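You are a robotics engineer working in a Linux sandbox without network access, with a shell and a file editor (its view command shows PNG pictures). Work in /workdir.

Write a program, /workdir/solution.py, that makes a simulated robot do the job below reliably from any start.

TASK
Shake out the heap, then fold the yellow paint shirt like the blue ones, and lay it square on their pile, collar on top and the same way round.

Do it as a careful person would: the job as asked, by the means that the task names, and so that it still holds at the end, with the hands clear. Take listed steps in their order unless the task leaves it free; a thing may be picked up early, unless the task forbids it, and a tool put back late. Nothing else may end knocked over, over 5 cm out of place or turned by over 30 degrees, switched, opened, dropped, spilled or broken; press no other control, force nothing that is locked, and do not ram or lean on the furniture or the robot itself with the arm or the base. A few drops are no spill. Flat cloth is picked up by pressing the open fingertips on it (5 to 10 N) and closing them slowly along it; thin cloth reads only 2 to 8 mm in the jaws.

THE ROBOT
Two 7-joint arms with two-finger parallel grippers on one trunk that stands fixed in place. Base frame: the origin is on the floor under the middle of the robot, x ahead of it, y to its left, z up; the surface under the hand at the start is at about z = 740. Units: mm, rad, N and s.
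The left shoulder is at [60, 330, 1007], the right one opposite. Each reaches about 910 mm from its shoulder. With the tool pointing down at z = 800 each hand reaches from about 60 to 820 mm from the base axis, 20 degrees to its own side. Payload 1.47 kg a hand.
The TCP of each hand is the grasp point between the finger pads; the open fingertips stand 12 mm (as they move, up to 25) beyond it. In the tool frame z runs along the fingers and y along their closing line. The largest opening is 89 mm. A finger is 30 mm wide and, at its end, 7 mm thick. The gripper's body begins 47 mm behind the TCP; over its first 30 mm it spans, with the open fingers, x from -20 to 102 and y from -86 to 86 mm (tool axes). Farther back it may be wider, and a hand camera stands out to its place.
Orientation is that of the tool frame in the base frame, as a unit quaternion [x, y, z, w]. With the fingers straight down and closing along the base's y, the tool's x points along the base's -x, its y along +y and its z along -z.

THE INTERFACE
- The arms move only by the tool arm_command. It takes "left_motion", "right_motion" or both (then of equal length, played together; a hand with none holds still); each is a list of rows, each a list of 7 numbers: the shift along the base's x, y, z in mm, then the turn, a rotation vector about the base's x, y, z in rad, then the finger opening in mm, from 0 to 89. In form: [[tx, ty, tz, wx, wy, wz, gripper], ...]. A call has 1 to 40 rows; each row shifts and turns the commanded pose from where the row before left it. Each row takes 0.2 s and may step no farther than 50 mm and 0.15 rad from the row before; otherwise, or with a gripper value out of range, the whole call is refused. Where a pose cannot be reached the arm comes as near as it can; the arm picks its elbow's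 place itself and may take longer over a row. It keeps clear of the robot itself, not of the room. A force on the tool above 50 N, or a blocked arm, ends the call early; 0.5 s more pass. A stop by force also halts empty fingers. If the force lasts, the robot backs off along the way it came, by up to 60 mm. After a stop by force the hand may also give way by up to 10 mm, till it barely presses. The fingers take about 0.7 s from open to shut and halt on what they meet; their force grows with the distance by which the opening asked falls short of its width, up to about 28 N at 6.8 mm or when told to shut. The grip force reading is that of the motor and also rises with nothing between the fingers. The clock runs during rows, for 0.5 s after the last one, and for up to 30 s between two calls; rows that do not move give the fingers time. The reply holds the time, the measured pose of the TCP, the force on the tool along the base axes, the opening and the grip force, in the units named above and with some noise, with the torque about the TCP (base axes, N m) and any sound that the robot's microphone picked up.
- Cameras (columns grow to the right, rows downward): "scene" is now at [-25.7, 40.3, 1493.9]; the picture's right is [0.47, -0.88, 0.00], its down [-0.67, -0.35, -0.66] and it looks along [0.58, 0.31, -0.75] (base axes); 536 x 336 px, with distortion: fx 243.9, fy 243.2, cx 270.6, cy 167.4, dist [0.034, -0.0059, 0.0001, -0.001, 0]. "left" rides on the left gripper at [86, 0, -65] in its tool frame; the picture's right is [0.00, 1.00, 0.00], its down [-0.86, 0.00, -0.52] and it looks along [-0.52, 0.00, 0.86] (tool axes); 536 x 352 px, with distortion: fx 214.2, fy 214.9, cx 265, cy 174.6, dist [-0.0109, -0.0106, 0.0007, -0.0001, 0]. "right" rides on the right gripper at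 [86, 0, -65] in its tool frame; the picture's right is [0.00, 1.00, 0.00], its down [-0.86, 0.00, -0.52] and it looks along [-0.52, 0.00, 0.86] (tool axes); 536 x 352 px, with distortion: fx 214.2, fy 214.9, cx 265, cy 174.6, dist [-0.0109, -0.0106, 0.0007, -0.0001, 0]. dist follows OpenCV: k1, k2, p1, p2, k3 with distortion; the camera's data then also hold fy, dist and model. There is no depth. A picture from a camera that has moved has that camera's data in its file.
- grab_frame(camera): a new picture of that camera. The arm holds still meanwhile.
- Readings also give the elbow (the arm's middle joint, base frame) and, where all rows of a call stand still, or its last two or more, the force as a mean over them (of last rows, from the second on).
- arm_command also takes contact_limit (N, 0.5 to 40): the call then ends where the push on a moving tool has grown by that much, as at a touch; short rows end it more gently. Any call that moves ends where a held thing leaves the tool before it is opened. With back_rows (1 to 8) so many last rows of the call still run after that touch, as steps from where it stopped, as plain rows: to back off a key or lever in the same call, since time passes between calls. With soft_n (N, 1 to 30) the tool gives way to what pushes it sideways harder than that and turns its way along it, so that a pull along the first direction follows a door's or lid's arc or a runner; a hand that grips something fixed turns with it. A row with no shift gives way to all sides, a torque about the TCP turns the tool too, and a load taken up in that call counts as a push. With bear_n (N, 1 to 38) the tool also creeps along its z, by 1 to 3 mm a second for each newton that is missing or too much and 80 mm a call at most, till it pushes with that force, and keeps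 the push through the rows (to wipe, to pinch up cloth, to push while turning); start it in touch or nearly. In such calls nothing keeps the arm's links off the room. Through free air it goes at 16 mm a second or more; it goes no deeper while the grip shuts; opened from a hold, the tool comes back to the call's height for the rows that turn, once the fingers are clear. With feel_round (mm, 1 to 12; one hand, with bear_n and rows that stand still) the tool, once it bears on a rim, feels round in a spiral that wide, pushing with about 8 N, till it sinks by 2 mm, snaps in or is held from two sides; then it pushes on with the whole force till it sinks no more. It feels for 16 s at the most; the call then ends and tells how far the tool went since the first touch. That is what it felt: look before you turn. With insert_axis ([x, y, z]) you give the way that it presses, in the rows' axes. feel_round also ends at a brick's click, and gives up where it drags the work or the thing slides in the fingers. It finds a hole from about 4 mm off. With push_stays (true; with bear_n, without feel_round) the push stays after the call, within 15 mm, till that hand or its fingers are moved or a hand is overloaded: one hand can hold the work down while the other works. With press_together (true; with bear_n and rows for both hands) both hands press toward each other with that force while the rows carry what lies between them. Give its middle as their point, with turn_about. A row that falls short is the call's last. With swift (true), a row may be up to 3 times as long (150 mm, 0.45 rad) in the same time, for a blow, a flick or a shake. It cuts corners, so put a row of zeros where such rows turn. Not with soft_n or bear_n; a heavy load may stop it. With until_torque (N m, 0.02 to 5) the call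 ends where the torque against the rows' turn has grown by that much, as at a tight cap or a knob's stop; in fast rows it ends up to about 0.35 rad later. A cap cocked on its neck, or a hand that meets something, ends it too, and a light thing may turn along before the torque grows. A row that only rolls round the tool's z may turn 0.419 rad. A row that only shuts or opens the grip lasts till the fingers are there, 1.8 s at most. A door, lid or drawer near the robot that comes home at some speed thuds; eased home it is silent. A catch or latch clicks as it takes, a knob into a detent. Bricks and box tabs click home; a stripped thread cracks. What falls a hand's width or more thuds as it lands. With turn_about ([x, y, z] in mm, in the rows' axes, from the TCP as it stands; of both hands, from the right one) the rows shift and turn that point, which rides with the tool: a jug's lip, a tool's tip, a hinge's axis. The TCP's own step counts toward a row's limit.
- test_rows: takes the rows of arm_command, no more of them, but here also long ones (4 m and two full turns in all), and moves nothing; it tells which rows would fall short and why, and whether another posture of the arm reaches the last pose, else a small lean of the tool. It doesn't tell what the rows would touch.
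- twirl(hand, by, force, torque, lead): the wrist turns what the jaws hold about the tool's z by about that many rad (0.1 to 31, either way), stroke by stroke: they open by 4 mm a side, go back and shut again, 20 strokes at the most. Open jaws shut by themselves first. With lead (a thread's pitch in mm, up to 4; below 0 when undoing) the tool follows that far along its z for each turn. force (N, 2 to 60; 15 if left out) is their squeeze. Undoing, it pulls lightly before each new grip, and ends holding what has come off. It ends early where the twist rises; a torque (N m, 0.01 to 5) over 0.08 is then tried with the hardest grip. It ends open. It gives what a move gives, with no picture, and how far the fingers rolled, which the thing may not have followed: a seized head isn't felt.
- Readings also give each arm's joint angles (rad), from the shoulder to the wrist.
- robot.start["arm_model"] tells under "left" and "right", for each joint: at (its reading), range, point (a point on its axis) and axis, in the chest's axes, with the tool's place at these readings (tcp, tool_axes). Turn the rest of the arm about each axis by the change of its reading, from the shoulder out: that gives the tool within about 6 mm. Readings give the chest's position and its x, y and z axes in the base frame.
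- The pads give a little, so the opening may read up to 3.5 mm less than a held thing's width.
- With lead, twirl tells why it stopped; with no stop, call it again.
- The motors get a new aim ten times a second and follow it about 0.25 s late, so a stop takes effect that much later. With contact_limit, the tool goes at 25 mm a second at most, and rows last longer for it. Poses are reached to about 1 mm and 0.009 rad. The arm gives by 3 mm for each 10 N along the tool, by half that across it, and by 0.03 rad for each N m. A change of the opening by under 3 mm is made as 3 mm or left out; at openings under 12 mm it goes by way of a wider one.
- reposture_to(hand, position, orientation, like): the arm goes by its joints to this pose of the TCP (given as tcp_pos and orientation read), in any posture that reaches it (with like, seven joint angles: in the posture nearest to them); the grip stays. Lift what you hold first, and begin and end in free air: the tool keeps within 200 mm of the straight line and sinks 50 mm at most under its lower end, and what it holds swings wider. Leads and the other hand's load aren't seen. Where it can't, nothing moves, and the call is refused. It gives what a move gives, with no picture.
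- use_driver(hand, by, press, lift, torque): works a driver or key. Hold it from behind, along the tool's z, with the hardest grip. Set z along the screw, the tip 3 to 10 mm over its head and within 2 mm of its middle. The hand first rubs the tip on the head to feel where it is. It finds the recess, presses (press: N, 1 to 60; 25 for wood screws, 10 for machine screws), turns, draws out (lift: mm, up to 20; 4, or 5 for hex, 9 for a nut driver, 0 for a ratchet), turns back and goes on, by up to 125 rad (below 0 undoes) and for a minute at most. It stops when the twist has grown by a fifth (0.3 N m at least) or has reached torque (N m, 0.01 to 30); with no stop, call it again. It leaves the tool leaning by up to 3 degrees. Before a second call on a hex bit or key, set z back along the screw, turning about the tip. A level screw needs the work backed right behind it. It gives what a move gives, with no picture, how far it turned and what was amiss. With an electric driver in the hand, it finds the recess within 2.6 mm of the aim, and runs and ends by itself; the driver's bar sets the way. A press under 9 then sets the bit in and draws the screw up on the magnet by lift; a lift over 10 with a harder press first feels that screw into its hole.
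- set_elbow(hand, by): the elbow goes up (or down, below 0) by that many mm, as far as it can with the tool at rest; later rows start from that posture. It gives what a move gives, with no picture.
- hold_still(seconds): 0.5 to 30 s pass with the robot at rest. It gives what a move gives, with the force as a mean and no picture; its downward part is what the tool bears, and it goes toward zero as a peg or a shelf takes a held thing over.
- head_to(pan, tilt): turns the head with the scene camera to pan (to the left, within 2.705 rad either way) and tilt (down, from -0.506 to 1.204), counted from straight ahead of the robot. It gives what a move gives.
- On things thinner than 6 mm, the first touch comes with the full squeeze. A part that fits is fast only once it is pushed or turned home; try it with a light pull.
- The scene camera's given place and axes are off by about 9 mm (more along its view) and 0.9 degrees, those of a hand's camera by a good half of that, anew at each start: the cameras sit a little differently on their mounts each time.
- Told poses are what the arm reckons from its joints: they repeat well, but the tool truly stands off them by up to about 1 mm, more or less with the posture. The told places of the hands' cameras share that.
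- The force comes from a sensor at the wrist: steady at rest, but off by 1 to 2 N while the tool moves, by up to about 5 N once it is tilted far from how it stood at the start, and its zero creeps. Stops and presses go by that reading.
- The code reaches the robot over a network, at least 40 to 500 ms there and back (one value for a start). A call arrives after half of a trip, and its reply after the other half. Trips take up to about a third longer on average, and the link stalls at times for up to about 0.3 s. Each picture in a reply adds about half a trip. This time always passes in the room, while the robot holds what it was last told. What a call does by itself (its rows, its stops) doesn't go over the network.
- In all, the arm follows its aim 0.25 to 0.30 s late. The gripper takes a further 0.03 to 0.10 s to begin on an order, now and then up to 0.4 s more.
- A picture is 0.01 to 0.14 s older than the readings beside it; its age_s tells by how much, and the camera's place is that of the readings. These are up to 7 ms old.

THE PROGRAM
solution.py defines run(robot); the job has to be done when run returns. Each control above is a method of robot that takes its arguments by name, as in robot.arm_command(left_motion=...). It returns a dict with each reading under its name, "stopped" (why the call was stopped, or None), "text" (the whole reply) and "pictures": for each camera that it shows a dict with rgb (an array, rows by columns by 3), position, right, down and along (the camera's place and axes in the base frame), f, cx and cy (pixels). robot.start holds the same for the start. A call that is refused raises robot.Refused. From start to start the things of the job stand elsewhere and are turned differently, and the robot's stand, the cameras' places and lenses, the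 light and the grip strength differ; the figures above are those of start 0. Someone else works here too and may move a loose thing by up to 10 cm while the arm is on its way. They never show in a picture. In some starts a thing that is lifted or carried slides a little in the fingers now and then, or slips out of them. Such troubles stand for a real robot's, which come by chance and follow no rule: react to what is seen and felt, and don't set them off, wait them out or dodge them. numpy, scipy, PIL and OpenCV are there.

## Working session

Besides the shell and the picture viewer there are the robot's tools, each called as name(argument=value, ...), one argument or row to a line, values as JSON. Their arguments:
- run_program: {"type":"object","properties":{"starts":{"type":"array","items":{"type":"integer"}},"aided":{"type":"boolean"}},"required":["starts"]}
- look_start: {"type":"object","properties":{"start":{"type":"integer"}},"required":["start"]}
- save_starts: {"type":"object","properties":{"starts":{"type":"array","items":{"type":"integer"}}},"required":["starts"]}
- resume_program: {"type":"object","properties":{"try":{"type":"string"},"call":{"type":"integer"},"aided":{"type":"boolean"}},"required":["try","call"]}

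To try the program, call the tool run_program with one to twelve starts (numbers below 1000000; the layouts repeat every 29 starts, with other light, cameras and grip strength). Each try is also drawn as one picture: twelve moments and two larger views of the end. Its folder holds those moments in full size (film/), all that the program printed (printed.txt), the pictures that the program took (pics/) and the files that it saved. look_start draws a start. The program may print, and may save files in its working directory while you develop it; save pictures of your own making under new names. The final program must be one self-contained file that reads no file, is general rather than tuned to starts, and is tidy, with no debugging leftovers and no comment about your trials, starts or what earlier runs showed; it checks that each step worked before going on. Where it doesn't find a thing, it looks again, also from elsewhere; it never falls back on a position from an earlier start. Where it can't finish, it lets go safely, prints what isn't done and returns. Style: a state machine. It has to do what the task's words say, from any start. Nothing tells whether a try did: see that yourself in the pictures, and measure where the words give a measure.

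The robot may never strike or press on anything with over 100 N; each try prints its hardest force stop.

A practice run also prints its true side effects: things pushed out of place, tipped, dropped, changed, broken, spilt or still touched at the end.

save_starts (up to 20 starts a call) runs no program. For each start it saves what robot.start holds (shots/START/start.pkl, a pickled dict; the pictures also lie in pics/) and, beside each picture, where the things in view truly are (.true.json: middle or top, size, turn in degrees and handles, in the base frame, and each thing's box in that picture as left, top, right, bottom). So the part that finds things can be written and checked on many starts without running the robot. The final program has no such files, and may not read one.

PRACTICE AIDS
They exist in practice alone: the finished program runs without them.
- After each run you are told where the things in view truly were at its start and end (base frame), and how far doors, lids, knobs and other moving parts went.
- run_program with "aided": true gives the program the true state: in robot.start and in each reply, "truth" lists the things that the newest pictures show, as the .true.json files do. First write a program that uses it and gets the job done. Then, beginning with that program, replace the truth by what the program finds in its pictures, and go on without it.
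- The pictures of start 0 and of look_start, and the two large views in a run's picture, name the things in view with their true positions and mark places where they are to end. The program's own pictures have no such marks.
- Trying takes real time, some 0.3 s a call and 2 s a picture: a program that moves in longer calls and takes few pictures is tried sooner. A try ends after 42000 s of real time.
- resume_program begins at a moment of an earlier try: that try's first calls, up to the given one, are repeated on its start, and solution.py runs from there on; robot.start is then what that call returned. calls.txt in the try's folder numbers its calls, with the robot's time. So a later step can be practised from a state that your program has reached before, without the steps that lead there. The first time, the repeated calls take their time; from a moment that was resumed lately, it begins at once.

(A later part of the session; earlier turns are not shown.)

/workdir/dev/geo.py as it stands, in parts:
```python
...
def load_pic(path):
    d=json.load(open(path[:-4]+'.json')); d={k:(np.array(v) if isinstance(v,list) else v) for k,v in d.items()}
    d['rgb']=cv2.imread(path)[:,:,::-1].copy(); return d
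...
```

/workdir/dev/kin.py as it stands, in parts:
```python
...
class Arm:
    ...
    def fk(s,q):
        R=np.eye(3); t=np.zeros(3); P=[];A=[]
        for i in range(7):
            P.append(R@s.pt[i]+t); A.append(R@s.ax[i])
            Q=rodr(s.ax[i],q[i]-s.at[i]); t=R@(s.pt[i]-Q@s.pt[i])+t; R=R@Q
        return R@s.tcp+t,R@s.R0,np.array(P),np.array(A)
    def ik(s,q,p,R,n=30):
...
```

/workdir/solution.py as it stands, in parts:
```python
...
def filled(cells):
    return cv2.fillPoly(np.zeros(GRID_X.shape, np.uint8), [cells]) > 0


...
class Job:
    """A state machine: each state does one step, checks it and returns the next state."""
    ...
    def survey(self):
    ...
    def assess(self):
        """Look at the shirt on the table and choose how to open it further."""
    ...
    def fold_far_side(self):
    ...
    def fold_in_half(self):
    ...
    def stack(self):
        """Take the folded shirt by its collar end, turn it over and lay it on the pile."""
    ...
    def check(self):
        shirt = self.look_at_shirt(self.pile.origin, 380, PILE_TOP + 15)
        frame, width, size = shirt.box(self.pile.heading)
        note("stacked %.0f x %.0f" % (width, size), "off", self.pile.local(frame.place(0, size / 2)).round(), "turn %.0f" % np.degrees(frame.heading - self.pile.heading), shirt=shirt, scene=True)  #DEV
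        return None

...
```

```bash
cd /workdir && cat dev/lib.py dev/devlog.py dev/pertest.py dev/tops.py dev/mont.py dev/geo.py dev/kin.py; ls runs; ls runs/006_start0 runs/006_start0/pics | head -80
```

```text
import time, json, os, pickle
import numpy as np
from scipy.spatial.transform import Rotation as Rot
from kin import Arm
def tool(spin,lx=0,ly=0):
    return (Rot.from_rotvec([ly,-lx,0])*Rot.from_euler('z',spin)*Rot.from_euler('x',np.pi)).as_matrix()
def auto_lean(h,p,toward=None,span=618):
    d=np.array(p[:2])-SH[h]; e=d/np.linalg.norm(d) if toward is None else np.array([np.cos(toward),np.sin(toward)])
    best=None
    for t in np.radians(np.arange(0,90,2)):
        z=np.r_[np.sin(t)*e,-np.cos(t)]; f=np.array(p)-247*z-np.r_[SH[h],1007]
        perp=np.linalg.norm(f-(f@z)*z); dist=np.hypot(perp-76,f@z)
        if dist<=span: return t*e
        if best is None or dist<best[0]: best=(dist,t)
    return best[1]*e
D=np.radians
SH={'left':np.array([60.,330.]),'right':np.array([60.,-330.])}
HANDS=('left','right')
def heading(h,p):
    d=np.array(p[:2])-SH[h]; return np.arctan2(d[1],d[0])
class Bot:
    """state of a hand: [x,y,z,spin,leanx,leany,grip]"""
    def __init__(s,robot,state=None):
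        s.robot=robot; s.r=robot.start; s.truth=s.r.get('truth'); s.n=0; s.t0=time.time(); s.log=[]; s.npic=0
        s.s={}
        for h in HANDS:
            p=s.r[h+'_tcp_pos']; j7=s.r[h+'_joint angles'][6]*(1 if h=='left' else -1)
            R=Rot.from_quat(s.r[h+'_orientation']).as_matrix()
            a=np.arctan2(R[1,0],R[0,0]); want=heading(h,p)+j7
            a+=2*np.pi*np.round((want-a)/2/np.pi)
            s.s[h]=np.array([*p,a,0,0,89.])
        if state: s.s={h:np.array(state[h],float) for h in HANDS}
    def shirt(s):
        return [t for t in s.truth if 'yellow' in t['name']][0]
    def pile(s):
        return max([t for t in s.robot.start['truth'] if 'folded' in t['name']],key=lambda t:t['centre'][2])
    def note(s,tag,r):
        s.n+=1
        if r.get('truth') and any('yellow' in t['name'] for t in r['truth']): s.truth=r['truth']
        if 'clock' in r:
            s.r=r
            print(f"[{s.n}] {tag} real {time.time()-s.t0:.0f} clock {r['clock']} stop {(r['stopped'] or '')[:70]}")
            for h in HANDS:
                print('     ',h[0],r[h+'_tcp_pos'],'err %.1f'%np.linalg.norm(r[h+'_tcp_pos']-s.s[h][:3]),'F',r[h+'_wrist_force'],'w',r[h+'_width'],r[h+'_grip_force'],'q',np.round(r[h+'_joint angles'],2).tolist())
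        else: print(f"[{s.n}] {tag} real {time.time()-s.t0:.0f}")
        if s.truth and 'clock' in r:
            try:
                t=s.shirt(); print('      own',np.array(t['own_corners']).astype(int).tolist(),'neck',t['neck'],'open',t['lies_open'],'top',t['top_z'],flush=True)
            except IndexError: pass
        s.log.append({'n':s.n,'tag':tag,'text':r.get('text'),'state':{h:s.s[h].tolist() for h in HANDS},'truth':s.truth,'clock':s.r['clock']})
        json.dump(s.log,open('log.json','w'))
    def W(s,h,p=None,spin=None,lean=None,g=None,base=None,dp=None,toward=None):
        w=(s.s[h] if base is None else base).copy()
        if p is not None: w[:3]=p
        if dp is not None: w[:3]+=dp
        if spin is not None: w[3]=spin
        if g is not None: w[6]=g
        if lean is not None: w[4:6]=lean
        elif p is not None or stretch_of(h,w[:3],w[4:6])>634: w[4:6]=auto_lean(h,w[:3],toward)
        return w
    def go(s,tag,*legs,step=48,turn=0.145,**kw):
        """legs: dicts with left / right waypoints and optionally n (rows at least), step"""
        used=[h for h in HANDS if any(h in l for l in legs)]
        if kw.get('swift'): turn=0.43 if turn==0.145 else turn
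        cur={h:s.s[h].copy() for h in used}; path={h:[] for h in used}
        for l in legs:
            n=l.get('n',1); st=l.get('step',step)
            while True:
                seg={h:[cur[h]+(l.get(h,cur[h])-cur[h])*k/n for k in range(n+1)] for h in used}
                if all(np.linalg.norm(b[:3]-a[:3])<=st and Rot.from_matrix(tool(*b[3:6])@tool(*a[3:6]).T).magnitude()<=turn for h in used for a,b in zip(seg[h],seg[h][1:])): break
                n+=1
            for h in used:
                for w in seg[h][1:]:
                    if not l.get('slow_grip'): w[6]=l.get(h,cur[h])[6]
                    path[h].append(w)
                cur[h]=path[h][-1].copy()
        N=len(path[used[0]])
        for i in range(0,N,40):
            args={}
            for h in used:
                rows=[]; a=s.s[h]
                for b in path[h][i:i+40]:
                    rows.append([*map(float,b[:3]-a[:3]),*map(float,Rot.from_matrix(tool(*b[3:6])@tool(*a[3:6]).T).as_rotvec()),float(np.clip(b[6],0,89))]); a=b
                # take up the drift between the reckoned and the measured pose
                dp=s.s[h][:3]-s.r[h+'_tcp_pos']; dw=Rot.from_matrix(tool(*s.s[h][3:6])@Rot.from_quat(s.r[h+'_orientation']).as_matrix().T).as_rotvec()
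                if not kw.get('bear_n') and np.abs(np.array(rows)[:,:6]).max()>0:
                    lim=3 if kw.get('swift') else 1
                    for row in rows:
                        k=len(rows)
                        t=np.array(row[:3])+dp/k; w=np.array(row[3:6])+dw/k
                        t*=min(1,49.9*lim/max(np.linalg.norm(t),1e-9)); w*=min(1,0.1499*lim/max(np.linalg.norm(w),1e-9))
                        row[:6]=[*map(float,t),*map(float,w)]
                args[h+'_motion']=rows; s.s[h]=a.copy()
            r=s.robot.arm_command(**args,**kw)
            s.note(tag,r)
            if r['stopped'] or kw.get('bear_n'):
                for h in used: s.s[h][:3]=r[h+'_tcp_pos']
            if r['stopped']: break
        return r
    def pic(s,cam):
        r=s.robot.grab_frame(camera=cam); s.note('pic '+cam,r); return r['pictures'][cam]
    def head(s,pan,tilt):
        r=s.robot.head_to(pan=pan,tilt=tilt); s.note('head',r)
class Fake:
    """kinematic stand-in for checking reach"""
    class Refused(Exception): pass
    def __init__(s,start,truths=None):
        s.start=pickle.load(open(f'/workdir/shots/{start}/start.pkl','rb'))
        th={}
        for c in('scene','left','right'):
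            for t in json.load(open(f'/workdir/shots/{start}/pics/000_{c}.true.json'))['things']: th[(t['name'],tuple(t['centre']))]=t
        s.start['truth']=list(th.values())
        s.a={h:Arm(s.start['arm_model'][h]) for h in HANDS}; s.q={h:s.a[h].at.copy() for h in HANDS}; s.clock=0; s.g={h:89 for h in HANDS}
    def reply(s):
        r={'clock':round(s.clock,1),'stopped':None,'text':'','pictures':{}}
        for h in HANDS:
            p,R,_,_=s.a[h].fk(s.q[h]); r[h+'_tcp_pos']=p.round(1).tolist(); r[h+'_orientation']=Rot.from_matrix(R).as_quat().tolist()
            r[h+'_wrist_force']=[0,0,0]; r[h+'_width']=max(4,s.g[h]); r[h+'_grip_force']=0; r[h+'_joint angles']=s.q[h].tolist()
        return r
    def arm_command(s,left_motion=None,right_motion=None,**kw):
        for h,rows in(('left',left_motion),('right',right_motion)):
            if rows is None: continue
            assert len(rows)<=40; n=len(rows)
            p,R,_,_=s.a[h].fk(s.q[h])
            for i,row in enumerate(rows):
                k=3 if kw.get('swift') else 1
                assert np.linalg.norm(row[:3])<=50*k and np.linalg.norm(row[3:6])<=.15*k
                p=p+row[:3]; R=Rot.from_rotvec(row[3:6]).as_matrix()@R; q0=s.q[h]
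                s.q[h],e,w=s.a[h].ik(s.q[h],p,R); s.g[h]=row[6]
                P=s.a[h].fk(s.q[h])[2]
                if e>2 or w>.02 or np.abs(s.q[h]-q0).max()>.4*k or P[3:,2].min()<810: print('   !!!',h,i,p.round(),round(e),round(w,2),s.q[h].round(2),'jump %.2f'%np.abs(s.q[h]-q0).max(),'low',P[3:,2].min().round())
        s.clock+=n*.2+.8
        return s.reply()
    def grab_frame(s,camera):
        s.clock+=.35; return {'pictures':{camera:s.start['pictures'][camera]}}
    def head_to(s,**k): s.clock+=1; return s.reply()
    def hold_still(s,seconds): s.clock+=seconds+.3; return s.reply()

def unit(a): return np.array([np.cos(a),np.sin(a)])
def ang(v): return float(np.arctan2(v[1],v[0]))
def wrap(a,about=0.,period=2*np.pi): return about+(a-about+period/2)%period-period/2
def stretch_of(h,p,lean):
    z=tool(0,*lean)[:,2]; f=np.array(p)-247*z-np.r_[SH[h],1007]
    return np.hypot(np.linalg.norm(f-(f@z)*z)-76,f@z)
def which_start(st):
    for s in range(29):
        d=pickle.load(open(f'/workdir/shots/{s}/start.pkl','rb'))
        if np.linalg.norm(np.subtract(d['left_tcp_pos'],st['left_tcp_pos']))+np.linalg.norm(np.subtract(d['right_tcp_pos'],st['right_tcp_pos']))<4: return s
    return -1
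import json,time,sys,traceback,pickle
import numpy as np, cv2
S={}
def which_start(st):
    for s in range(29):
        d=pickle.load(open(f'/workdir/shots/{s}/start.pkl','rb'))
        if np.linalg.norm(np.subtract(d['left_tcp_pos'],st['left_tcp_pos']))+np.linalg.norm(np.subtract(d['right_tcp_pos'],st['right_tcp_pos']))<4: return s
    return -1
def out(*a):
    with open('detail.txt','a') as f: print(*a,file=f)
def shirt_truth(r):
    for t in r.get('truth') or []:
        if 'yellow' in t['name']: return t
def draw(G,shirt,frame=None,truth=None,crop=(150,850,-230,800)):
    im=shirt.view.rgb[:,:,::-1].copy()
    cv2.drawContours(im,[G['contour'](shirt.mask)],-1,(0,0,255),1)
    if frame is not None: cv2.polylines(im,[np.round(G['to_cell'](frame.place(G['PATTERN']))*8).astype(np.int32)],True,(255,0,0),1,cv2.LINE_AA,3)
    if truth:
        for p in truth['own_corners']+[truth['neck']]: cv2.circle(im,tuple(np.round(G['to_cell'](p[:2])).astype(int).tolist()),2,(255,0,255),-1)
    (c0,r0),(c1,r1)=G['to_cell']([[crop[0],crop[2]],[crop[1],crop[3]]]).astype(int)
    return im[r0:r1,c0:c1][::-1,::-1].copy()
class Logged:
    def __init__(s,robot): s._r=robot; s.start=robot.start; s.Refused=robot.Refused; s.n=0; s.t0=time.time(); s.truth=shirt_truth(robot.start); s.clock=0
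    def __getattr__(s,name):
        f=getattr(s._r,name)
        def call(**kw):
            r=f(**kw); s.n+=1; s.truth=shirt_truth(r) or s.truth
            if 'clock' in r:
                s.clock=r['clock']; who=[h for h in('left','right') if h+'_motion' in kw]
                out(f"[{s.n}] {sys._getframe(2).f_code.co_name} real {time.time()-s.t0:.0f} clock {r['clock']} rows {len(kw[who[0]+'_motion']) if who else 0} {(r['stopped'] or '')[:60]}")
                for h in who: out('     ',h[0],r[h+'_tcp_pos'],'F',r[h+'_wrist_force'],'w',r[h+'_width'],r[h+'_grip_force'],'q',np.round(r[h+'_joint angles'],2).tolist())
                t=s.truth
                if t: out('      own',np.array(t['own_corners']).astype(int).tolist(),'neck',t['neck'],'open',t['lies_open'],'top',t['top_z'])
            return r
        return call
def attach(robot,G):
    r=Logged(robot); S.update(r=r,k=0,seq=[])
    try:
        import importlib,variants; importlib.reload(variants); variants.choose(which_start(robot.start),G['V'],robot)
    except ImportError: pass
    out('V',G['V'])
    def note(*a,shirt=None,frame=None,scene=False):
        if shirt is not None:
            S['k']+=1; cv2.imwrite(f"top_{S['k']:02d}.png",draw(G,shirt,frame,r.truth))
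            pickle.dump(r.truth,open(f"truth_{S['k']:02d}.pkl",'wb'))
        if scene and G['V'].get('scene',1): cv2.imwrite(f"scene_{r.n:03d}.png",r.grab_frame(camera='scene')['pictures']['scene']['rgb'][:,:,::-1])
        out('##',f"<{S['k']}>" if shirt is not None else '',*a)
        if len(a)==1 and ' ' not in a[0] and a[0]!='assess': S['seq'].append(a[0])
    G['note']=note
    return r
def finish(): print(' '.join(S['seq']))
import sys,glob,json,time; sys.path[:0]=['/workdir/dev','/workdir']
import numpy as np
from geo import load_pic
import solution as S
for s in [0,1,2,3,4,6,7,9,11,13,17,24]:
    d=f'/workdir/runs/006_start{s}'; T=json.load(open(d+'/log.json'))[0]['truth']
    th=[]
    for c in('scene','left','right'): th+=json.load(open(f'/workdir/shots/{s}/pics/000_{c}.true.json'))['things']
    P=max([t for t in th if 'folded' in t['name']],key=lambda t:t['centre'][2]); c=[t for t in th if 'yellow' in t['name']][0]['centre']; x0=250+round((c[0]-525)/50)*50
    o=[]
    for f in sorted(glob.glob(d+'/pics/*left.png'))[1:4]:
        p=load_pic(f); t=time.time(); e=S.find_front_edge(p); pl=S.find_pile(p); t=time.time()-t
        o.append((e and e-x0, pl and (np.round(pl.origin-P['centre'][:2]).tolist(), round(np.degrees(pl.heading)-90-P['yaw']))))
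    sh=S.Shirt(p); t=time.time(); fr,sc,m=sh.fit_pattern()
    print(s,o,'%.2f %.2fs'%(sc,time.time()-t))
import sys,glob,cv2,numpy as np
rows=[]
sc=float(sys.argv[1]); N=int(sys.argv[2])
for d in sys.argv[3:]:
    fs=sorted(glob.glob(d+'/top_*.png'))[:N]; ims=[]
    for f in fs:
        im=cv2.resize(cv2.imread(f),None,fx=sc,fy=sc,interpolation=cv2.INTER_AREA); cv2.putText(im,d.split('start')[-1]+':'+f.split('top_')[-1][:-4],(2,12),0,.45,(255,255,255),1); ims.append(im)
    if not ims: continue
    ims+=[np.zeros_like(ims[0])]*(N-len(ims)); rows.append(np.hstack(ims))
cv2.imwrite('/workdir/dev/v.png',np.vstack(rows))
import sys, cv2, numpy as np
def mont(ims,cols,out='/workdir/dev/v.png',labels=None):
    h=max(i.shape[0] for i in ims); w=max(i.shape[1] for i in ims)
    T=[]
    for k,i in enumerate(ims):
        t=np.zeros((h,w,3),np.uint8); t[:i.shape[0],:i.shape[1]]=i if i.ndim==3 else i[...,None]
        if labels: cv2.putText(t,str(labels[k]),(4,h-8),0,0.55,(0,0,255),2)
        T.append(t)
    while len(T)%cols: T.append(T[0]*0)
    cv2.imwrite(out,np.vstack([np.hstack(T[i:i+cols]) for i in range(0,len(T),cols)]))
if __name__=='__main__':
    f=sys.argv[2:]; mont([cv2.imread(x) for x in f],int(sys.argv[1]),labels=[x.split('/')[-3][4:]+' '+x.split('/')[-1][:-4] for x in f])
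import numpy as np, cv2, json, pickle
def load_pic(path):
    d=json.load(open(path[:-4]+'.json')); d={k:(np.array(v) if isinstance(v,list) else v) for k,v in d.items()}
    d['rgb']=cv2.imread(path)[:,:,::-1].copy(); return d
def project(p,P):
    P=np.asarray(P,float)-p['position']
    z=P@p['along']; x=P@p['right']/z; y=P@p['down']/z
    k1,k2,p1,p2,k3=p['dist']; r2=x*x+y*y; g=1+r2*(k1+r2*(k2+r2*k3))
    u=p['f']*(x*g+2*p1*x*y+p2*(r2+2*x*x))+p['cx']; v=p['fy']*(y*g+p1*(r2+2*y*y)+2*p2*x*y)+p['cy']
    bad=(z<=1)|(r2>3.2)
    return np.stack([np.where(bad,-1e4,u),np.where(bad,-1e4,v)],-1)
def ortho(p,z=741,x0=100,x1=1000,y0=-250,y1=1000,s=1.0,grid=True):
    xs=np.arange(x1,x0,-s); ys=np.arange(y1,y0,-s)
    X,Y=np.meshgrid(xs,ys,indexing='ij')
    uv=project(p,np.stack([X,Y,np.full_like(X,z)],-1)).astype(np.float32)
    im=cv2.remap(p['rgb'],uv[...,0],uv[...,1],cv2.INTER_CUBIC)[:,:,::-1].copy()
    if grid:
        for x in range(int(np.ceil(x0/100))*100,int(x1),100):
            for y in range(int(np.ceil(y0/100))*100,int(y1),100):
                cv2.drawMarker(im,(int((y1-y)/s),int((x1-x)/s)),(0,0,255),cv2.MARKER_CROSS,6)
            cv2.putText(im,str(x),(2,int((x1-x)/s)+4),0,0.4,(0,0,255))
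        for y in range(int(np.ceil(y0/100))*100,int(y1),100): cv2.putText(im,str(y),(int((y1-y)/s)-12,12),0,0.4,(0,0,255))
    return im
import numpy as np, pickle
from scipy.spatial.transform import Rotation as Rot
def rodr(a,t):
    K=np.array([[0,-a[2],a[1]],[a[2],0,-a[0]],[-a[1],a[0],0]]); return np.eye(3)+np.sin(t)*K+(1-np.cos(t))*K@K
class Arm:
    def __init__(s,m,chest=(0,0,1007.)):
        s.at=np.array(m['at']); s.rng=np.array(m['range']); s.pt=np.array(m['point'])+chest
        s.ax=np.array(m['axis']); s.ax/=np.linalg.norm(s.ax,axis=1)[:,None]
        s.tcp=np.array(m['tcp'])+chest; s.R0=Rot.from_matrix(np.array(m['tool_axes']).T).as_matrix()
    def fk(s,q):
        R=np.eye(3); t=np.zeros(3); P=[];A=[]
        for i in range(7):
            P.append(R@s.pt[i]+t); A.append(R@s.ax[i])
            Q=rodr(s.ax[i],q[i]-s.at[i]); t=R@(s.pt[i]-Q@s.pt[i])+t; R=R@Q
        return R@s.tcp+t,R@s.R0,np.array(P),np.array(A)
    def ik(s,q,p,R,n=30):
        q=np.array(q,float)
        for _ in range(n):
            t,Q,P,A=s.fk(q)
            e=np.r_[(p-t)/300,Rot.from_matrix(R@Q.T).as_rotvec()]
            if np.abs(e).max()<1e-3: break
            J=np.vstack([np.cross(A,t-P).T/300,A.T])
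            for _ in range(3):
                d=J.T@np.linalg.solve(J@J.T+2e-3*np.eye(6),e)
                hit=((q+d<s.rng[:,0])&(q<=s.rng[:,0]+1e-6))|((q+d>s.rng[:,1])&(q>=s.rng[:,1]-1e-6))
                if not hit.any(): break
                J[:,hit]=0
            d*=min(1,0.3/max(np.abs(d).max(),1e-9))
            q=np.clip(q+d,s.rng[:,0],s.rng[:,1])
        t,Q,P,A=s.fk(q)
        return q,np.linalg.norm(p-t),np.linalg.norm(Rot.from_matrix(R@Q.T).as_rotvec())
def tool(yaw,tilt=0,roll=0):
    """fingers down, leaned by tilt toward heading yaw; camera on the heading side; then roll about z"""
    return (Rot.from_euler('z',yaw)*Rot.from_euler('y',-tilt)*Rot.from_euler('x',np.pi)*Rot.from_euler('z',roll)).as_matrix()
def arms(s=0):
    d=pickle.load(open(f'/workdir/shots/{s}/start.pkl','rb'))
    return {h:Arm(d['arm_model'][h]) for h in('left','right')},d
if __name__=='__main__':
    A,d=arms()
    print(tool(0,0.3).round(2))
    for h,sg in(('right',-1),('left',1)):
        a=A[h]
        for z in (755,850,1000,1200,1400):
            out=[]
            for tilt in (0,20,35,50,70,90,110):
                ok=[]
                q=np.array([0,0,0,1.5,0,1.3,0.])
                for r in list(range(500,1050,10)):
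                    q,e,w=a.ik(q,np.array([60+r,330*sg,z]),tool(0,np.radians(tilt)),60)
                    if e<1 and w<.01: ok.append(r)
                q=np.array([0,0,0,1.5,0,1.3,0.])
                for r in list(range(500,100,-10)):
                    q,e,w=a.ik(q,np.array([60+r,330*sg,z]),tool(0,np.radians(tilt)),60)
                    if e<1 and w<.01: ok.append(r)
                out.append((tilt,min(ok),max(ok)) if ok else (tilt,))
            print(h,z,out)
002_start1
004_start0
005_start0
005_start2
005_start24
005_start6
006_start0
006_start1
006_start11
006_start13
006_start17
006_start2
006_start24
006_start3
006_start4
006_start6
006_start7
006_start9
runs/006_start0:
calls.txt
film
film.png
log.json
pics
printed.txt
solution.py
top_01.png
top_02.png
top_03.png
top_04.png
top_05.png
top_06.png
top_07.png
top_08.png
top_09.png
top_10.png

runs/006_start0/pics:
000_left.json
000_left.png
000_right.json
000_right.png
000_scene.json
000_scene.png
002_left.json
002_left.png
007_scene.json
007_scene.png
011_left.json
011_left.png
016_scene.json
016_scene.png
020_left.json
020_left.png
025_scene.json
025_scene.png
029_left.json
029_left.png
037_scene.json
037_scene.png
041_left.json
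041_left.png
049_scene.json
049_scene.png
053_left.json
053_left.png
061_scene.json
061_scene.png
065_left.json
065_left.png
071_left.json
071_left.png
078_left.json
078_left.png
084_left.json
084_left.png
```

```bash
cd /workdir && sed -i 's/return cv2.fillPoly(np.zeros(GRID_X.shape, np.uint8), \[cells\]) > 0/return cv2.fillPoly(np.zeros(GRID_X.shape, np.uint8), [cells], 1) > 0/' solution.py && python3 dev/pertest.py 2>&1 | tail -20; python3 dev/tops.py 0.4 10 runs/006_start{0,1,2,3,4,6,7,9,11,13,17,24}
```

```text
0 [(-2.0, ([4.0, 9.0], -1)), (0.0, ([4.0, 9.0], -1)), (0.0, ([3.0, 9.0], -1))] 0.21 0.08s
1 [(4.0, ([3.0, 8.0], -1)), (4.0, ([3.0, 6.0], 0)), (2.0, ([3.0, 7.0], 0))] 0.65 0.11s
2 [(2.0, ([3.0, 6.0], -2)), (2.0, ([1.0, 6.0], -2)), (2.0, ([1.0, 6.0], -2))] 0.27 0.10s
3 [(0.0, ([4.0, 6.0], 0)), (0.0, ([6.0, 8.0], 1)), (2.0, ([6.0, 8.0], 1))] 0.54 0.14s
4 [(-2.0, ([-2.0, 1.0], -2)), (0.0, ([-1.0, 2.0], -2)), (-2.0, ([-2.0, 1.0], -2))] 0.34 0.09s
6 [(6.0, ([11.0, 3.0], 0)), (6.0, ([11.0, 4.0], 0)), (6.0, ([12.0, 4.0], 0))] 0.51 0.14s
7 [(10.0, ([9.0, 7.0], -2)), (10.0, ([9.0, 6.0], -1)), (10.0, ([9.0, 5.0], -2))] 0.25 0.11s
9 [(0.0, ([4.0, -6.0], -1)), (0.0, ([4.0, -6.0], -1)), (2.0, ([4.0, -5.0], -1))] 0.58 0.21s
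11 [(10.0, ([11.0, 12.0], -1)), (8.0, ([10.0, 11.0], -1)), (8.0, ([10.0, 11.0], -1))] 0.27 0.20s
13 [(2.0, ([2.0, 11.0], -1)), (2.0, ([2.0, 10.0], -1)), (2.0, ([1.0, 10.0], -1))] 0.23 0.19s
17 [(2.0, ([11.0, -4.0], 0)), (4.0, ([11.0, -3.0], 0)), (4.0, ([11.0, -3.0], 0))] 0.34 0.20s
24 [(0.0, ([0.0, 8.0], -2)), (-2.0, ([-2.0, 8.0], -2)), (0.0, None)] 0.24 0.07s
```

View /workdir/dev/v.png

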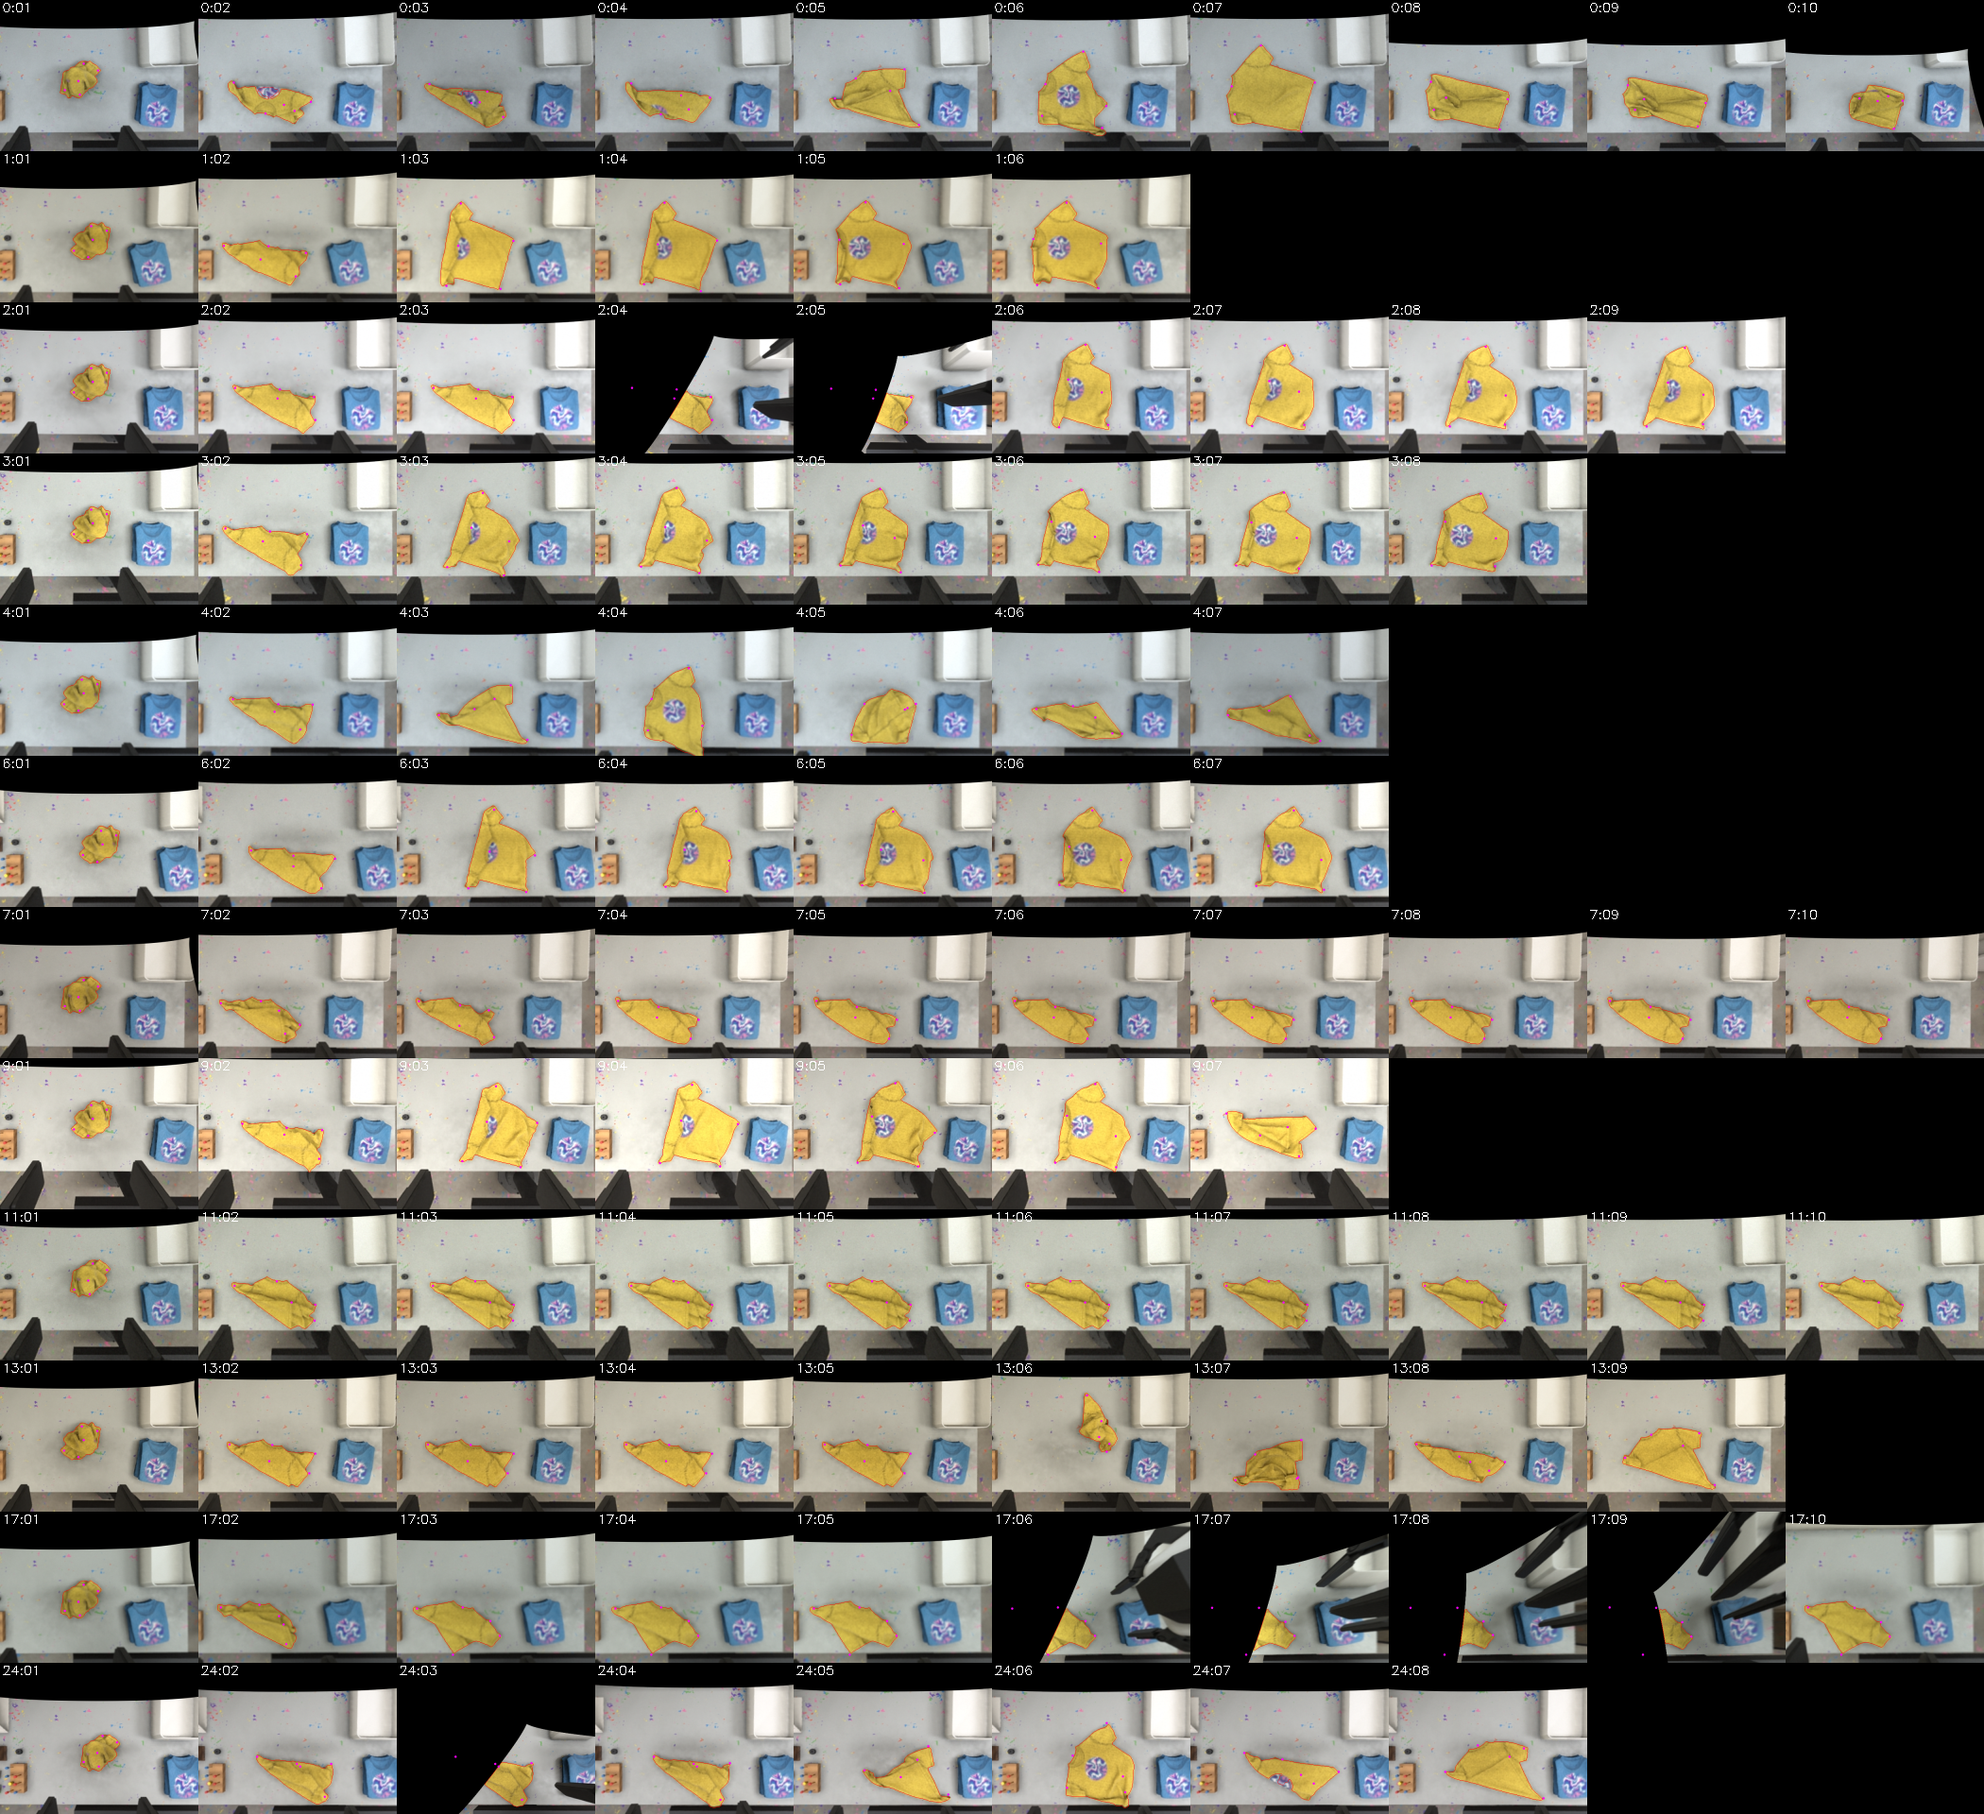

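```bash
cd /workdir && cat > dev/dry.py <<'EOF'
"""Dry run of single states on a kinematic stand-in, with recorded pictures."""
import sys,glob,json,time,pickle; sys.path[:0]=['/workdir/dev','/workdir']
import numpy as np
from scipy.spatial.transform import Rotation as Rot
from geo import load_pic
from kin import Arm
import solution as S
H=('left','right')
def cloud(a,q,g):
    p,R,P,A=a.fk(q); pts=[]
    w=g/2+10
    for z in(20,-10,-40):
        for y in(-1,1): pts.append((*(p+R@[0,y*(w+(0 if z>0 else 18)),z]),16))
    for z in(-62,-100):
        for y in(-60,0,60): pts.append((*(p+R@[0,y,z]),28))
    for y in(-25,25): pts.append((*(p+R@[80,y,-68]),26))
    for z in(-140,-190,-240): pts.append((*(p+R@[0,0,z]),50))
    for i,j in((3,4),(4,5),(5,6)):
        for t in np.linspace(0,1,5): pts.append((*(P[i]+(P[j]-P[i])*t),55))
    return np.array(pts)
class Fake:
    class Refused(Exception): pass
    def __init__(s,start,pics):
        s.start=pickle.load(open(f'/workdir/shots/{start}/start.pkl','rb')); s.pics=pics; s.tag=''
        s.a={h:Arm(s.start['arm_model'][h]) for h in H}; s.q={h:s.a[h].at.copy() for h in H}; s.clock=0; s.g={h:89 for h in H}; s.gap=1e9; s.j7={h:[9,-9] for h in H}; s.bad=[]
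    def reply(s):
        r={'clock':round(s.clock,1),'stopped':None,'text':'','pictures':{}}
        for h in H:
            p,R,_,_=s.a[h].fk(s.q[h]); r[h+'_tcp_pos']=p.round(1).tolist(); r[h+'_orientation']=Rot.from_matrix(R).as_quat().tolist()
            r[h+'_wrist_force']=[0,0,0]; r[h+'_width']=max(4,s.g[h]); r[h+'_grip_force']=0; r[h+'_joint angles']=s.q[h].tolist()
        return r
    def arm_command(s,left_motion=None,right_motion=None,**kw):
        M={h:m for h,m in zip(H,(left_motion,right_motion)) if m is not None}; n=len(list(M.values())[0]); assert n<=40 and all(len(m)==n for m in M.values())
        k=3 if kw.get('swift') else 1
        assert not(k==3 and kw.get('bear_n'))
        T={h:list(s.a[h].fk(s.q[h])[:2]) for h in M}; who=sys._getframe(2).f_code.co_name
        for i in range(n):
            for h in M:
                row=M[h][i]; assert np.linalg.norm(row[:3])<=50*k and np.linalg.norm(row[3:6])<=.15*k and 0<=row[6]<=89,row
                T[h][0]=T[h][0]+row[:3]; T[h][1]=Rot.from_rotvec(row[3:6]).as_matrix()@T[h][1]; q0=s.q[h]
                s.q[h],e,w=s.a[h].ik(q0,*T[h]); s.g[h]=row[6]; P=s.a[h].fk(s.q[h])[2]
                s.j7[h]=[min(s.j7[h][0],s.q[h][6]),max(s.j7[h][1],s.q[h][6])]
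                if e>3 or w>.03 or np.abs(s.q[h]-q0).max()>.4*k or P[3:,2].min()<810: s.bad.append(f"{who} {h} row{i}/{n} {T[h][0].round()} e{e:.0f} w{w:.2f} q{s.q[h].round(2)} jump{np.abs(s.q[h]-q0).max():.2f}")
            a,b=[cloud(s.a[h],s.q[h],s.g[h]) for h in H]
            d=(np.linalg.norm(a[:,None,:3]-b[None,:,:3],axis=2)-a[:,None,3]-b[None,:,3]).min()
            if d<s.gap: s.gap=d; s.where=who
        s.clock+=n*.2+.8
        return s.reply()
    def grab_frame(s,camera):
        s.clock+=.35; return {'pictures':{camera:s.pics[0]}}
    def report(s,tag):
        print(tag,'clock %.0f gap %.0f(%s)'%(s.clock,s.gap,s.where),{h:np.round(s.j7[h],1).tolist() for h in H},'bad',len(s.bad))
        for b in s.bad[:1]+s.bad[1:][-1:]: print('      ',b)
        s.bad=[]; s.gap=1e9; s.clock=0; s.j7={h:[9,-9] for h in H}
if __name__=='__main__':
    run=sys.argv[1]
    for st in map(int,sys.argv[2:]):
        pics=[load_pic(f) for f in sorted(glob.glob(f'/workdir/runs/{run}_start{st}/pics/*left.png'))[1:]]
        F=Fake(st%29,pics[:1]); J=S.Job(F); nxt=J.survey(); nxt(); F.report(f'{st} first')
        for k,p in enumerate(pics[1:]):
            F.pics=[p]; J.lifts=0
            try:
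                nxt=J.assess(); name=nxt.__name__; nxt()
            except S.Interrupted as e: name='interrupted '+str(e)
            F.report(f'{st}:{k+2} {name}')
EOF
python3 dev/dry.py 006 0 1 4 2>&1 | cut -c1-220 | head -70
```

```text
0 first clock 15 gap 262(shake_out) {'left': [-0.5, 2.2], 'right': [-2.2, -0.4]} bad 0
0:2 lay_by_ends clock 16 gap 184(hold_up) {'left': [-0.8, -0.4], 'right': [-1.1, -0.4]} bad 0
0:3 lay_by_ends clock 16 gap 141(hold_up) {'left': [-0.8, 0.6], 'right': [-0.7, 0.0]} bad 0
0:4 lay_by_ends clock 16 gap 198(look) {'left': [-0.5, 0.2], 'right': [-0.9, -0.1]} bad 0
0:5 lay_by_side clock 20 gap 61(hold_up) {'left': [-0.6, 1.4], 'right': [-0.5, 1.0]} bad 0
0:6 lay_by_side clock 20 gap 59(hold_up) {'left': [-0.5, 1.5], 'right': [-0.7, 0.3]} bad 0
0:7 lay_by_side clock 20 gap 87(look) {'left': [-0.5, 1.4], 'right': [-0.4, 0.1]} bad 0
0:8 lay_by_ends clock 17 gap 88(look) {'left': [-0.5, 1.4], 'right': [-0.6, 0.3]} bad 0
0:9 lay_by_ends clock 17 gap 10(lay_by_ends) {'left': [-0.7, 0.8], 'right': [-0.5, 0.3]} bad 0
0:10 shake_out clock 15 gap -9(look) {'left': [-1.2, -0.3], 'right': [-0.2, 0.2]} bad 0
1 first clock 15 gap 284(look) {'left': [-0.7, 2.1], 'right': [-2.1, -0.4]} bad 0
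1:2 lay_by_ends clock 16 gap 139(hold_up) {'left': [-0.7, 0.2], 'right': [-0.9, -0.4]} bad 0
1:3 lay_by_side clock 19 gap 104(hold_up) {'left': [-0.4, 1.1], 'right': [-0.6, -0.2]} bad 0
1:4 lay_by_side clock 19 gap 83(hold_up) {'left': [-0.3, 1.1], 'right': [-0.6, -0.2]} bad 0
1:5 lay_by_side clock 20 gap 46(hold_up) {'left': [-0.1, 1.4], 'right': [-0.6, -0.2]} bad 0
1:6 lay_by_side clock 20 gap 15(hold_up) {'left': [0.1, 1.4], 'right': [-0.6, -0.2]} bad 0
4 first clock 15 gap 241(shake_out) {'left': [-0.6, 2.2], 'right': [-2.2, -0.5]} bad 0
4:2 lay_by_ends clock 17 gap 159(hold_up) {'left': [-0.6, 0.2], 'right': [-1.4, -0.5]} bad 0
4:3 lay_by_side clock 20 gap 45(hold_up) {'left': [-0.3, 1.2], 'right': [-0.9, 1.1]} bad 0
4:4 lay_by_ends clock 18 gap 149(look) {'left': [-0.1, 1.4], 'right': [-0.1, 1.8]} bad 0
4:5 lay_by_ends clock 18 gap 175(hold_up) {'left': [-0.2, 1.4], 'right': [-0.6, 1.8]} bad 0
4:6 lay_by_ends clock 16 gap 183(hold_up) {'left': [-0.4, 1.0], 'right': [-0.6, 0.6]} bad 0
4:7 lay_by_ends clock 16 gap 177(pinch) {'left': [-0.6, 0.8], 'right': [-0.7, 0.4]} bad 0
```

```bash
cd /workdir && python3 dev/dry.py 006 2 3 6 7 9 11 13 17 24 2>&1 | cut -c1-200 | awk '{ if ($0 ~ /^ /) print; else { g=$6+0; if (g<50 || $NF>0) print } }' | head -60
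cat > dev/dry2.py <<'EOF'
from dry import *
fs=sorted(glob.glob('/workdir/runs/006_start0/pics/*left.png'))[1:]
pics=[load_pic(f) for f in fs]
F=Fake(0,pics[:1]); J=S.Job(F); S.note=lambda *a,**k: print('   #',*a)
J.survey(); F.report('survey')
F.pics=[pics[6]]; J.assess(); J.fold_far_side(); F.report('far')
F.pics=[pics[7]]; J.fold_in_half(); F.report('half')
F.pics=[pics[9]]; J.stack(); F.report('stack'); J.check(); F.report('check')
EOF
cd dev && python3 dry2.py | cut -c1-200
```

```text
3:3 lay_by_side clock 19 gap 34(hold_up) {'left': [-0.3, 1.2], 'right': [-0.8, -0.2]} bad 0
3:4 lay_by_side clock 20 gap 15(hold_up) {'left': [-0.2, 1.3], 'right': [-0.8, -0.2]} bad 0
6:5 lay_by_side clock 20 gap 29(hold_up) {'left': [0.4, 1.9], 'right': [-0.7, 0.1]} bad 0
7:7 lay_by_ends clock 17 gap -9(lay_by_ends) {'left': [-1.0, 0.0], 'right': [-0.9, -0.4]} bad 11
       hold_up left row5/12 [ 574.  696. 1115.] e3 w0.01 q[-3.05 -0.87  1.6   1.04  1.    1.71 -0.4 ] jump0.02
       lay_by_ends left row5/15 [ 631.  739. 1053.] e8 w0.02 q[-3.05 -1.04  1.58  1.13  1.23  1.48 -0.45] jump0.10
7:8 lay_by_ends clock 17 gap -53(pinch) {'left': [-1.1, -0.3], 'right': [-0.9, -0.3]} bad 11
       hold_up left row5/12 [ 574.  697. 1115.] e4 w0.01 q[-3.05 -0.87  1.6   1.04  1.    1.71 -0.37] jump0.02
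       lay_by_ends left row5/15 [ 631.  739. 1053.] e8 w0.02 q[-3.05 -1.04  1.58  1.13  1.23  1.48 -0.42] jump0.10
7:9 lay_by_ends clock 17 gap -53(pinch) {'left': [-1.1, -0.3], 'right': [-0.9, -0.3]} bad 11
       hold_up left row5/12 [ 574.  697. 1115.] e4 w0.01 q[-3.05 -0.87  1.6   1.04  1.    1.71 -0.33] jump0.02
       lay_by_ends left row5/15 [ 631.  738. 1053.] e8 w0.02 q[-3.05 -1.04  1.58  1.13  1.22  1.48 -0.38] jump0.10
7:10 lay_by_ends clock 17 gap -52(pinch) {'left': [-1.1, -0.3], 'right': [-0.9, 0.1]} bad 11
       hold_up left row5/12 [ 574.  697. 1115.] e4 w0.01 q[-3.05 -0.87  1.6   1.04  1.    1.71 -0.34] jump0.02
       lay_by_ends left row5/15 [ 631.  739. 1053.] e8 w0.02 q[-3.05 -1.04  1.58  1.13  1.23  1.48 -0.39] jump0.10
7:11 lay_by_ends clock 17 gap -48(pinch) {'left': [-1.1, -0.4], 'right': [-0.9, -0.3]} bad 11
       hold_up left row5/12 [ 574.  697. 1115.] e4 w0.01 q[-3.05 -0.87  1.6   1.04  1.    1.71 -0.42] jump0.02
       lay_by_ends left row5/15 [ 631.  738. 1053.] e8 w0.02 q[-3.05 -1.04  1.58  1.13  1.23  1.48 -0.47] jump0.10
7:12 lay_by_ends clock 16 gap -70(pinch) {'left': [-1.1, -0.4], 'right': [-0.8, -0.2]} bad 11
       hold_up left row4/11 [ 574.  694. 1115.] e4 w0.01 q[-3.05 -0.87  1.6   1.04  1.    1.72 -0.41] jump0.02
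       lay_by_ends left row5/15 [ 631.  739. 1053.] e8 w0.02 q[-3.05 -1.04  1.58  1.13  1.23  1.48 -0.47] jump0.10
7:13 lay_by_ends clock 17 gap -52(pinch) {'left': [-1.1, -0.4], 'right': [-0.9, 0.1]} bad 11
       hold_up left row5/12 [ 574.  696. 1115.] e4 w0.01 q[-3.05 -0.87  1.6   1.04  1.    1.71 -0.41] jump0.02
       lay_by_ends left row5/15 [ 631.  739. 1053.] e8 w0.02 q[-3.05 -1.04  1.58  1.13  1.23  1.48 -0.46] jump0.10
7:14 lay_by_ends clock 17 gap -59(pinch) {'left': [-1.1, -0.2], 'right': [-0.9, 0.1]} bad 12
       hold_up left row4/12 [ 573.  691. 1115.] e3 w0.01 q[-3.05 -0.87  1.61  1.03  0.99  1.73 -0.24] jump0.02
       lay_by_ends left row5/15 [ 631.  738. 1053.] e8 w0.02 q[-3.05 -1.04  1.58  1.13  1.22  1.48 -0.3 ] jump0.10
7:15 lay_by_ends clock 17 gap -52(pinch) {'left': [-1.1, -0.2], 'right': [-0.8, -0.3]} bad 11
       hold_up left row5/12 [ 574.  697. 1115.] e4 w0.01 q[-3.05 -0.87  1.6   1.04  1.    1.71 -0.26] jump0.02
       lay_by_ends left row5/15 [ 631.  739. 1053.] e8 w0.02 q[-3.05 -1.04  1.58  1.13  1.23  1.48 -0.31] jump0.10
9:3 lay_by_side clock 20 gap 32(hold_up) {'left': [-0.1, 1.7], 'right': [-0.8, 0.7]} bad 0
9:6 lay_by_side clock 19 gap 15(pinch) {'left': [-0.1, 1.8], 'right': [-0.6, 0.1]} bad 0
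13:9 lay_by_side clock 20 gap -84(hold_up) {'left': [-0.7, 0.8], 'right': [-0.6, 1.1]} bad 0
17:10 lay_by_ends clock 16 gap -25(hold_up) {'left': [-1.1, 0.0], 'right': [-0.6, 0.1]} bad 11
       hold_up left row3/9 [ 567.  705. 1115.] e3 w0.01 q[-3.05 -0.86  1.6   1.07  0.99  1.69 -0.01] jump0.02
       lay_by_ends left row6/15 [ 593.  745. 1021.] e6 w0.02 q[-3.05 -1.05  1.59  1.21  1.18  1.52 -0.11] jump0.15
17:11 lay_by_ends clock 16 gap -66(hold_up) {'left': [-1.1, 0.0], 'right': [-0.7, 0.1]} bad 11
       hold_up left row3/9 [ 567.  705. 1115.] e3 w0.01 q[-3.05 -0.86  1.6   1.07  0.99  1.69 -0.02] jump0.02
       lay_by_ends left row6/15 [ 593.  745. 1021.] e6 w0.02 q[-3.05 -1.05  1.59  1.21  1.18  1.52 -0.11] jump0.15
17:12 lay_by_ends clock 16 gap -66(hold_up) {'left': [-1.1, -0.0], 'right': [-0.6, 0.1]} bad 11
       hold_up left row3/9 [ 567.  705. 1115.] e3 w0.01 q[-3.05 -0.86  1.6   1.07  0.99  1.69 -0.05] jump0.02
       lay_by_ends left row6/15 [ 593.  746. 1021.] e6 w0.02 q[-3.05 -1.05  1.59  1.21  1.18  1.52 -0.15] jump0.15
17:13 lay_by_ends clock 16 gap -66(hold_up) {'left': [-1.1, -0.0], 'right': [-0.7, 0.1]} bad 11
       hold_up left row3/9 [ 567.  705. 1115.] e3 w0.01 q[-3.05 -0.86  1.6   1.07  0.99  1.69 -0.05] jump0.02
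       lay_by_ends left row6/15 [ 593.  745. 1021.] e6 w0.02 q[-3.05 -1.05  1.59  1.21  1.18  1.52 -0.15] jump0.15
17:14 lay_by_ends clock 16 gap -66(hold_up) {'left': [-1.1, 0.1], 'right': [-0.6, 0.1]} bad 11
       hold_up left row3/9 [ 567.  705. 1115.] e3 w0.01 q[-3.05 -0.86  1.6   1.07  0.99  1.69  0.05] jump0.02
       lay_by_ends left row6/15 [ 593.  746. 1021.] e6 w0.02 q[-3.05 -1.05  1.59  1.21  1.18  1.52 -0.05] jump0.15
24:8 lay_by_side clock 20 gap -78(hold_up) {'left': [-0.5, 0.9], 'right': [-0.9, 0.3]} bad 0
   # front 248.0 pile [400.98382568  39.54766083] -7.765167236328137 151.46643426734028
survey clock 3 gap 286(look) {'left': [-0.0, 2.2], 'right': [-2.2, -0.4]} bad 0
   # shares [1. 1. 1. 1.] near [145. 152. 158. 183. 188.]
   # score 0.79 area 135588 print 0 heading 75
far clock 9 gap 149(pinch) {'left': [-0.3, 1.2], 'right': [-0.4, -0.3]} bad 0
   # strip 208 x 423 [[-104.0, 99.0], [-104.0, 105.0], [-101.0, 106.0], [-114.0, 111.0], [-118.0, 114.0]]
half clock 11 gap 161(look) {'left': [-0.8, 0.8], 'right': [-0.4, -0.3]} bad 0
   # parcel 197 x 261 pile [396.25079346  40.19343567] -7.352386474609368
   # over pile
stack clock 15 gap 43(stack) {'left': [-0.8, 1.6], 'right': [-0.4, -0.4]} bad 0
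   # stacked 233 x 184 off [-334.  -40.] turn -12
check clock 3 gap 26(look) {'left': [0.4, 1.5], 'right': [-0.4, -0.4]} bad 0
```

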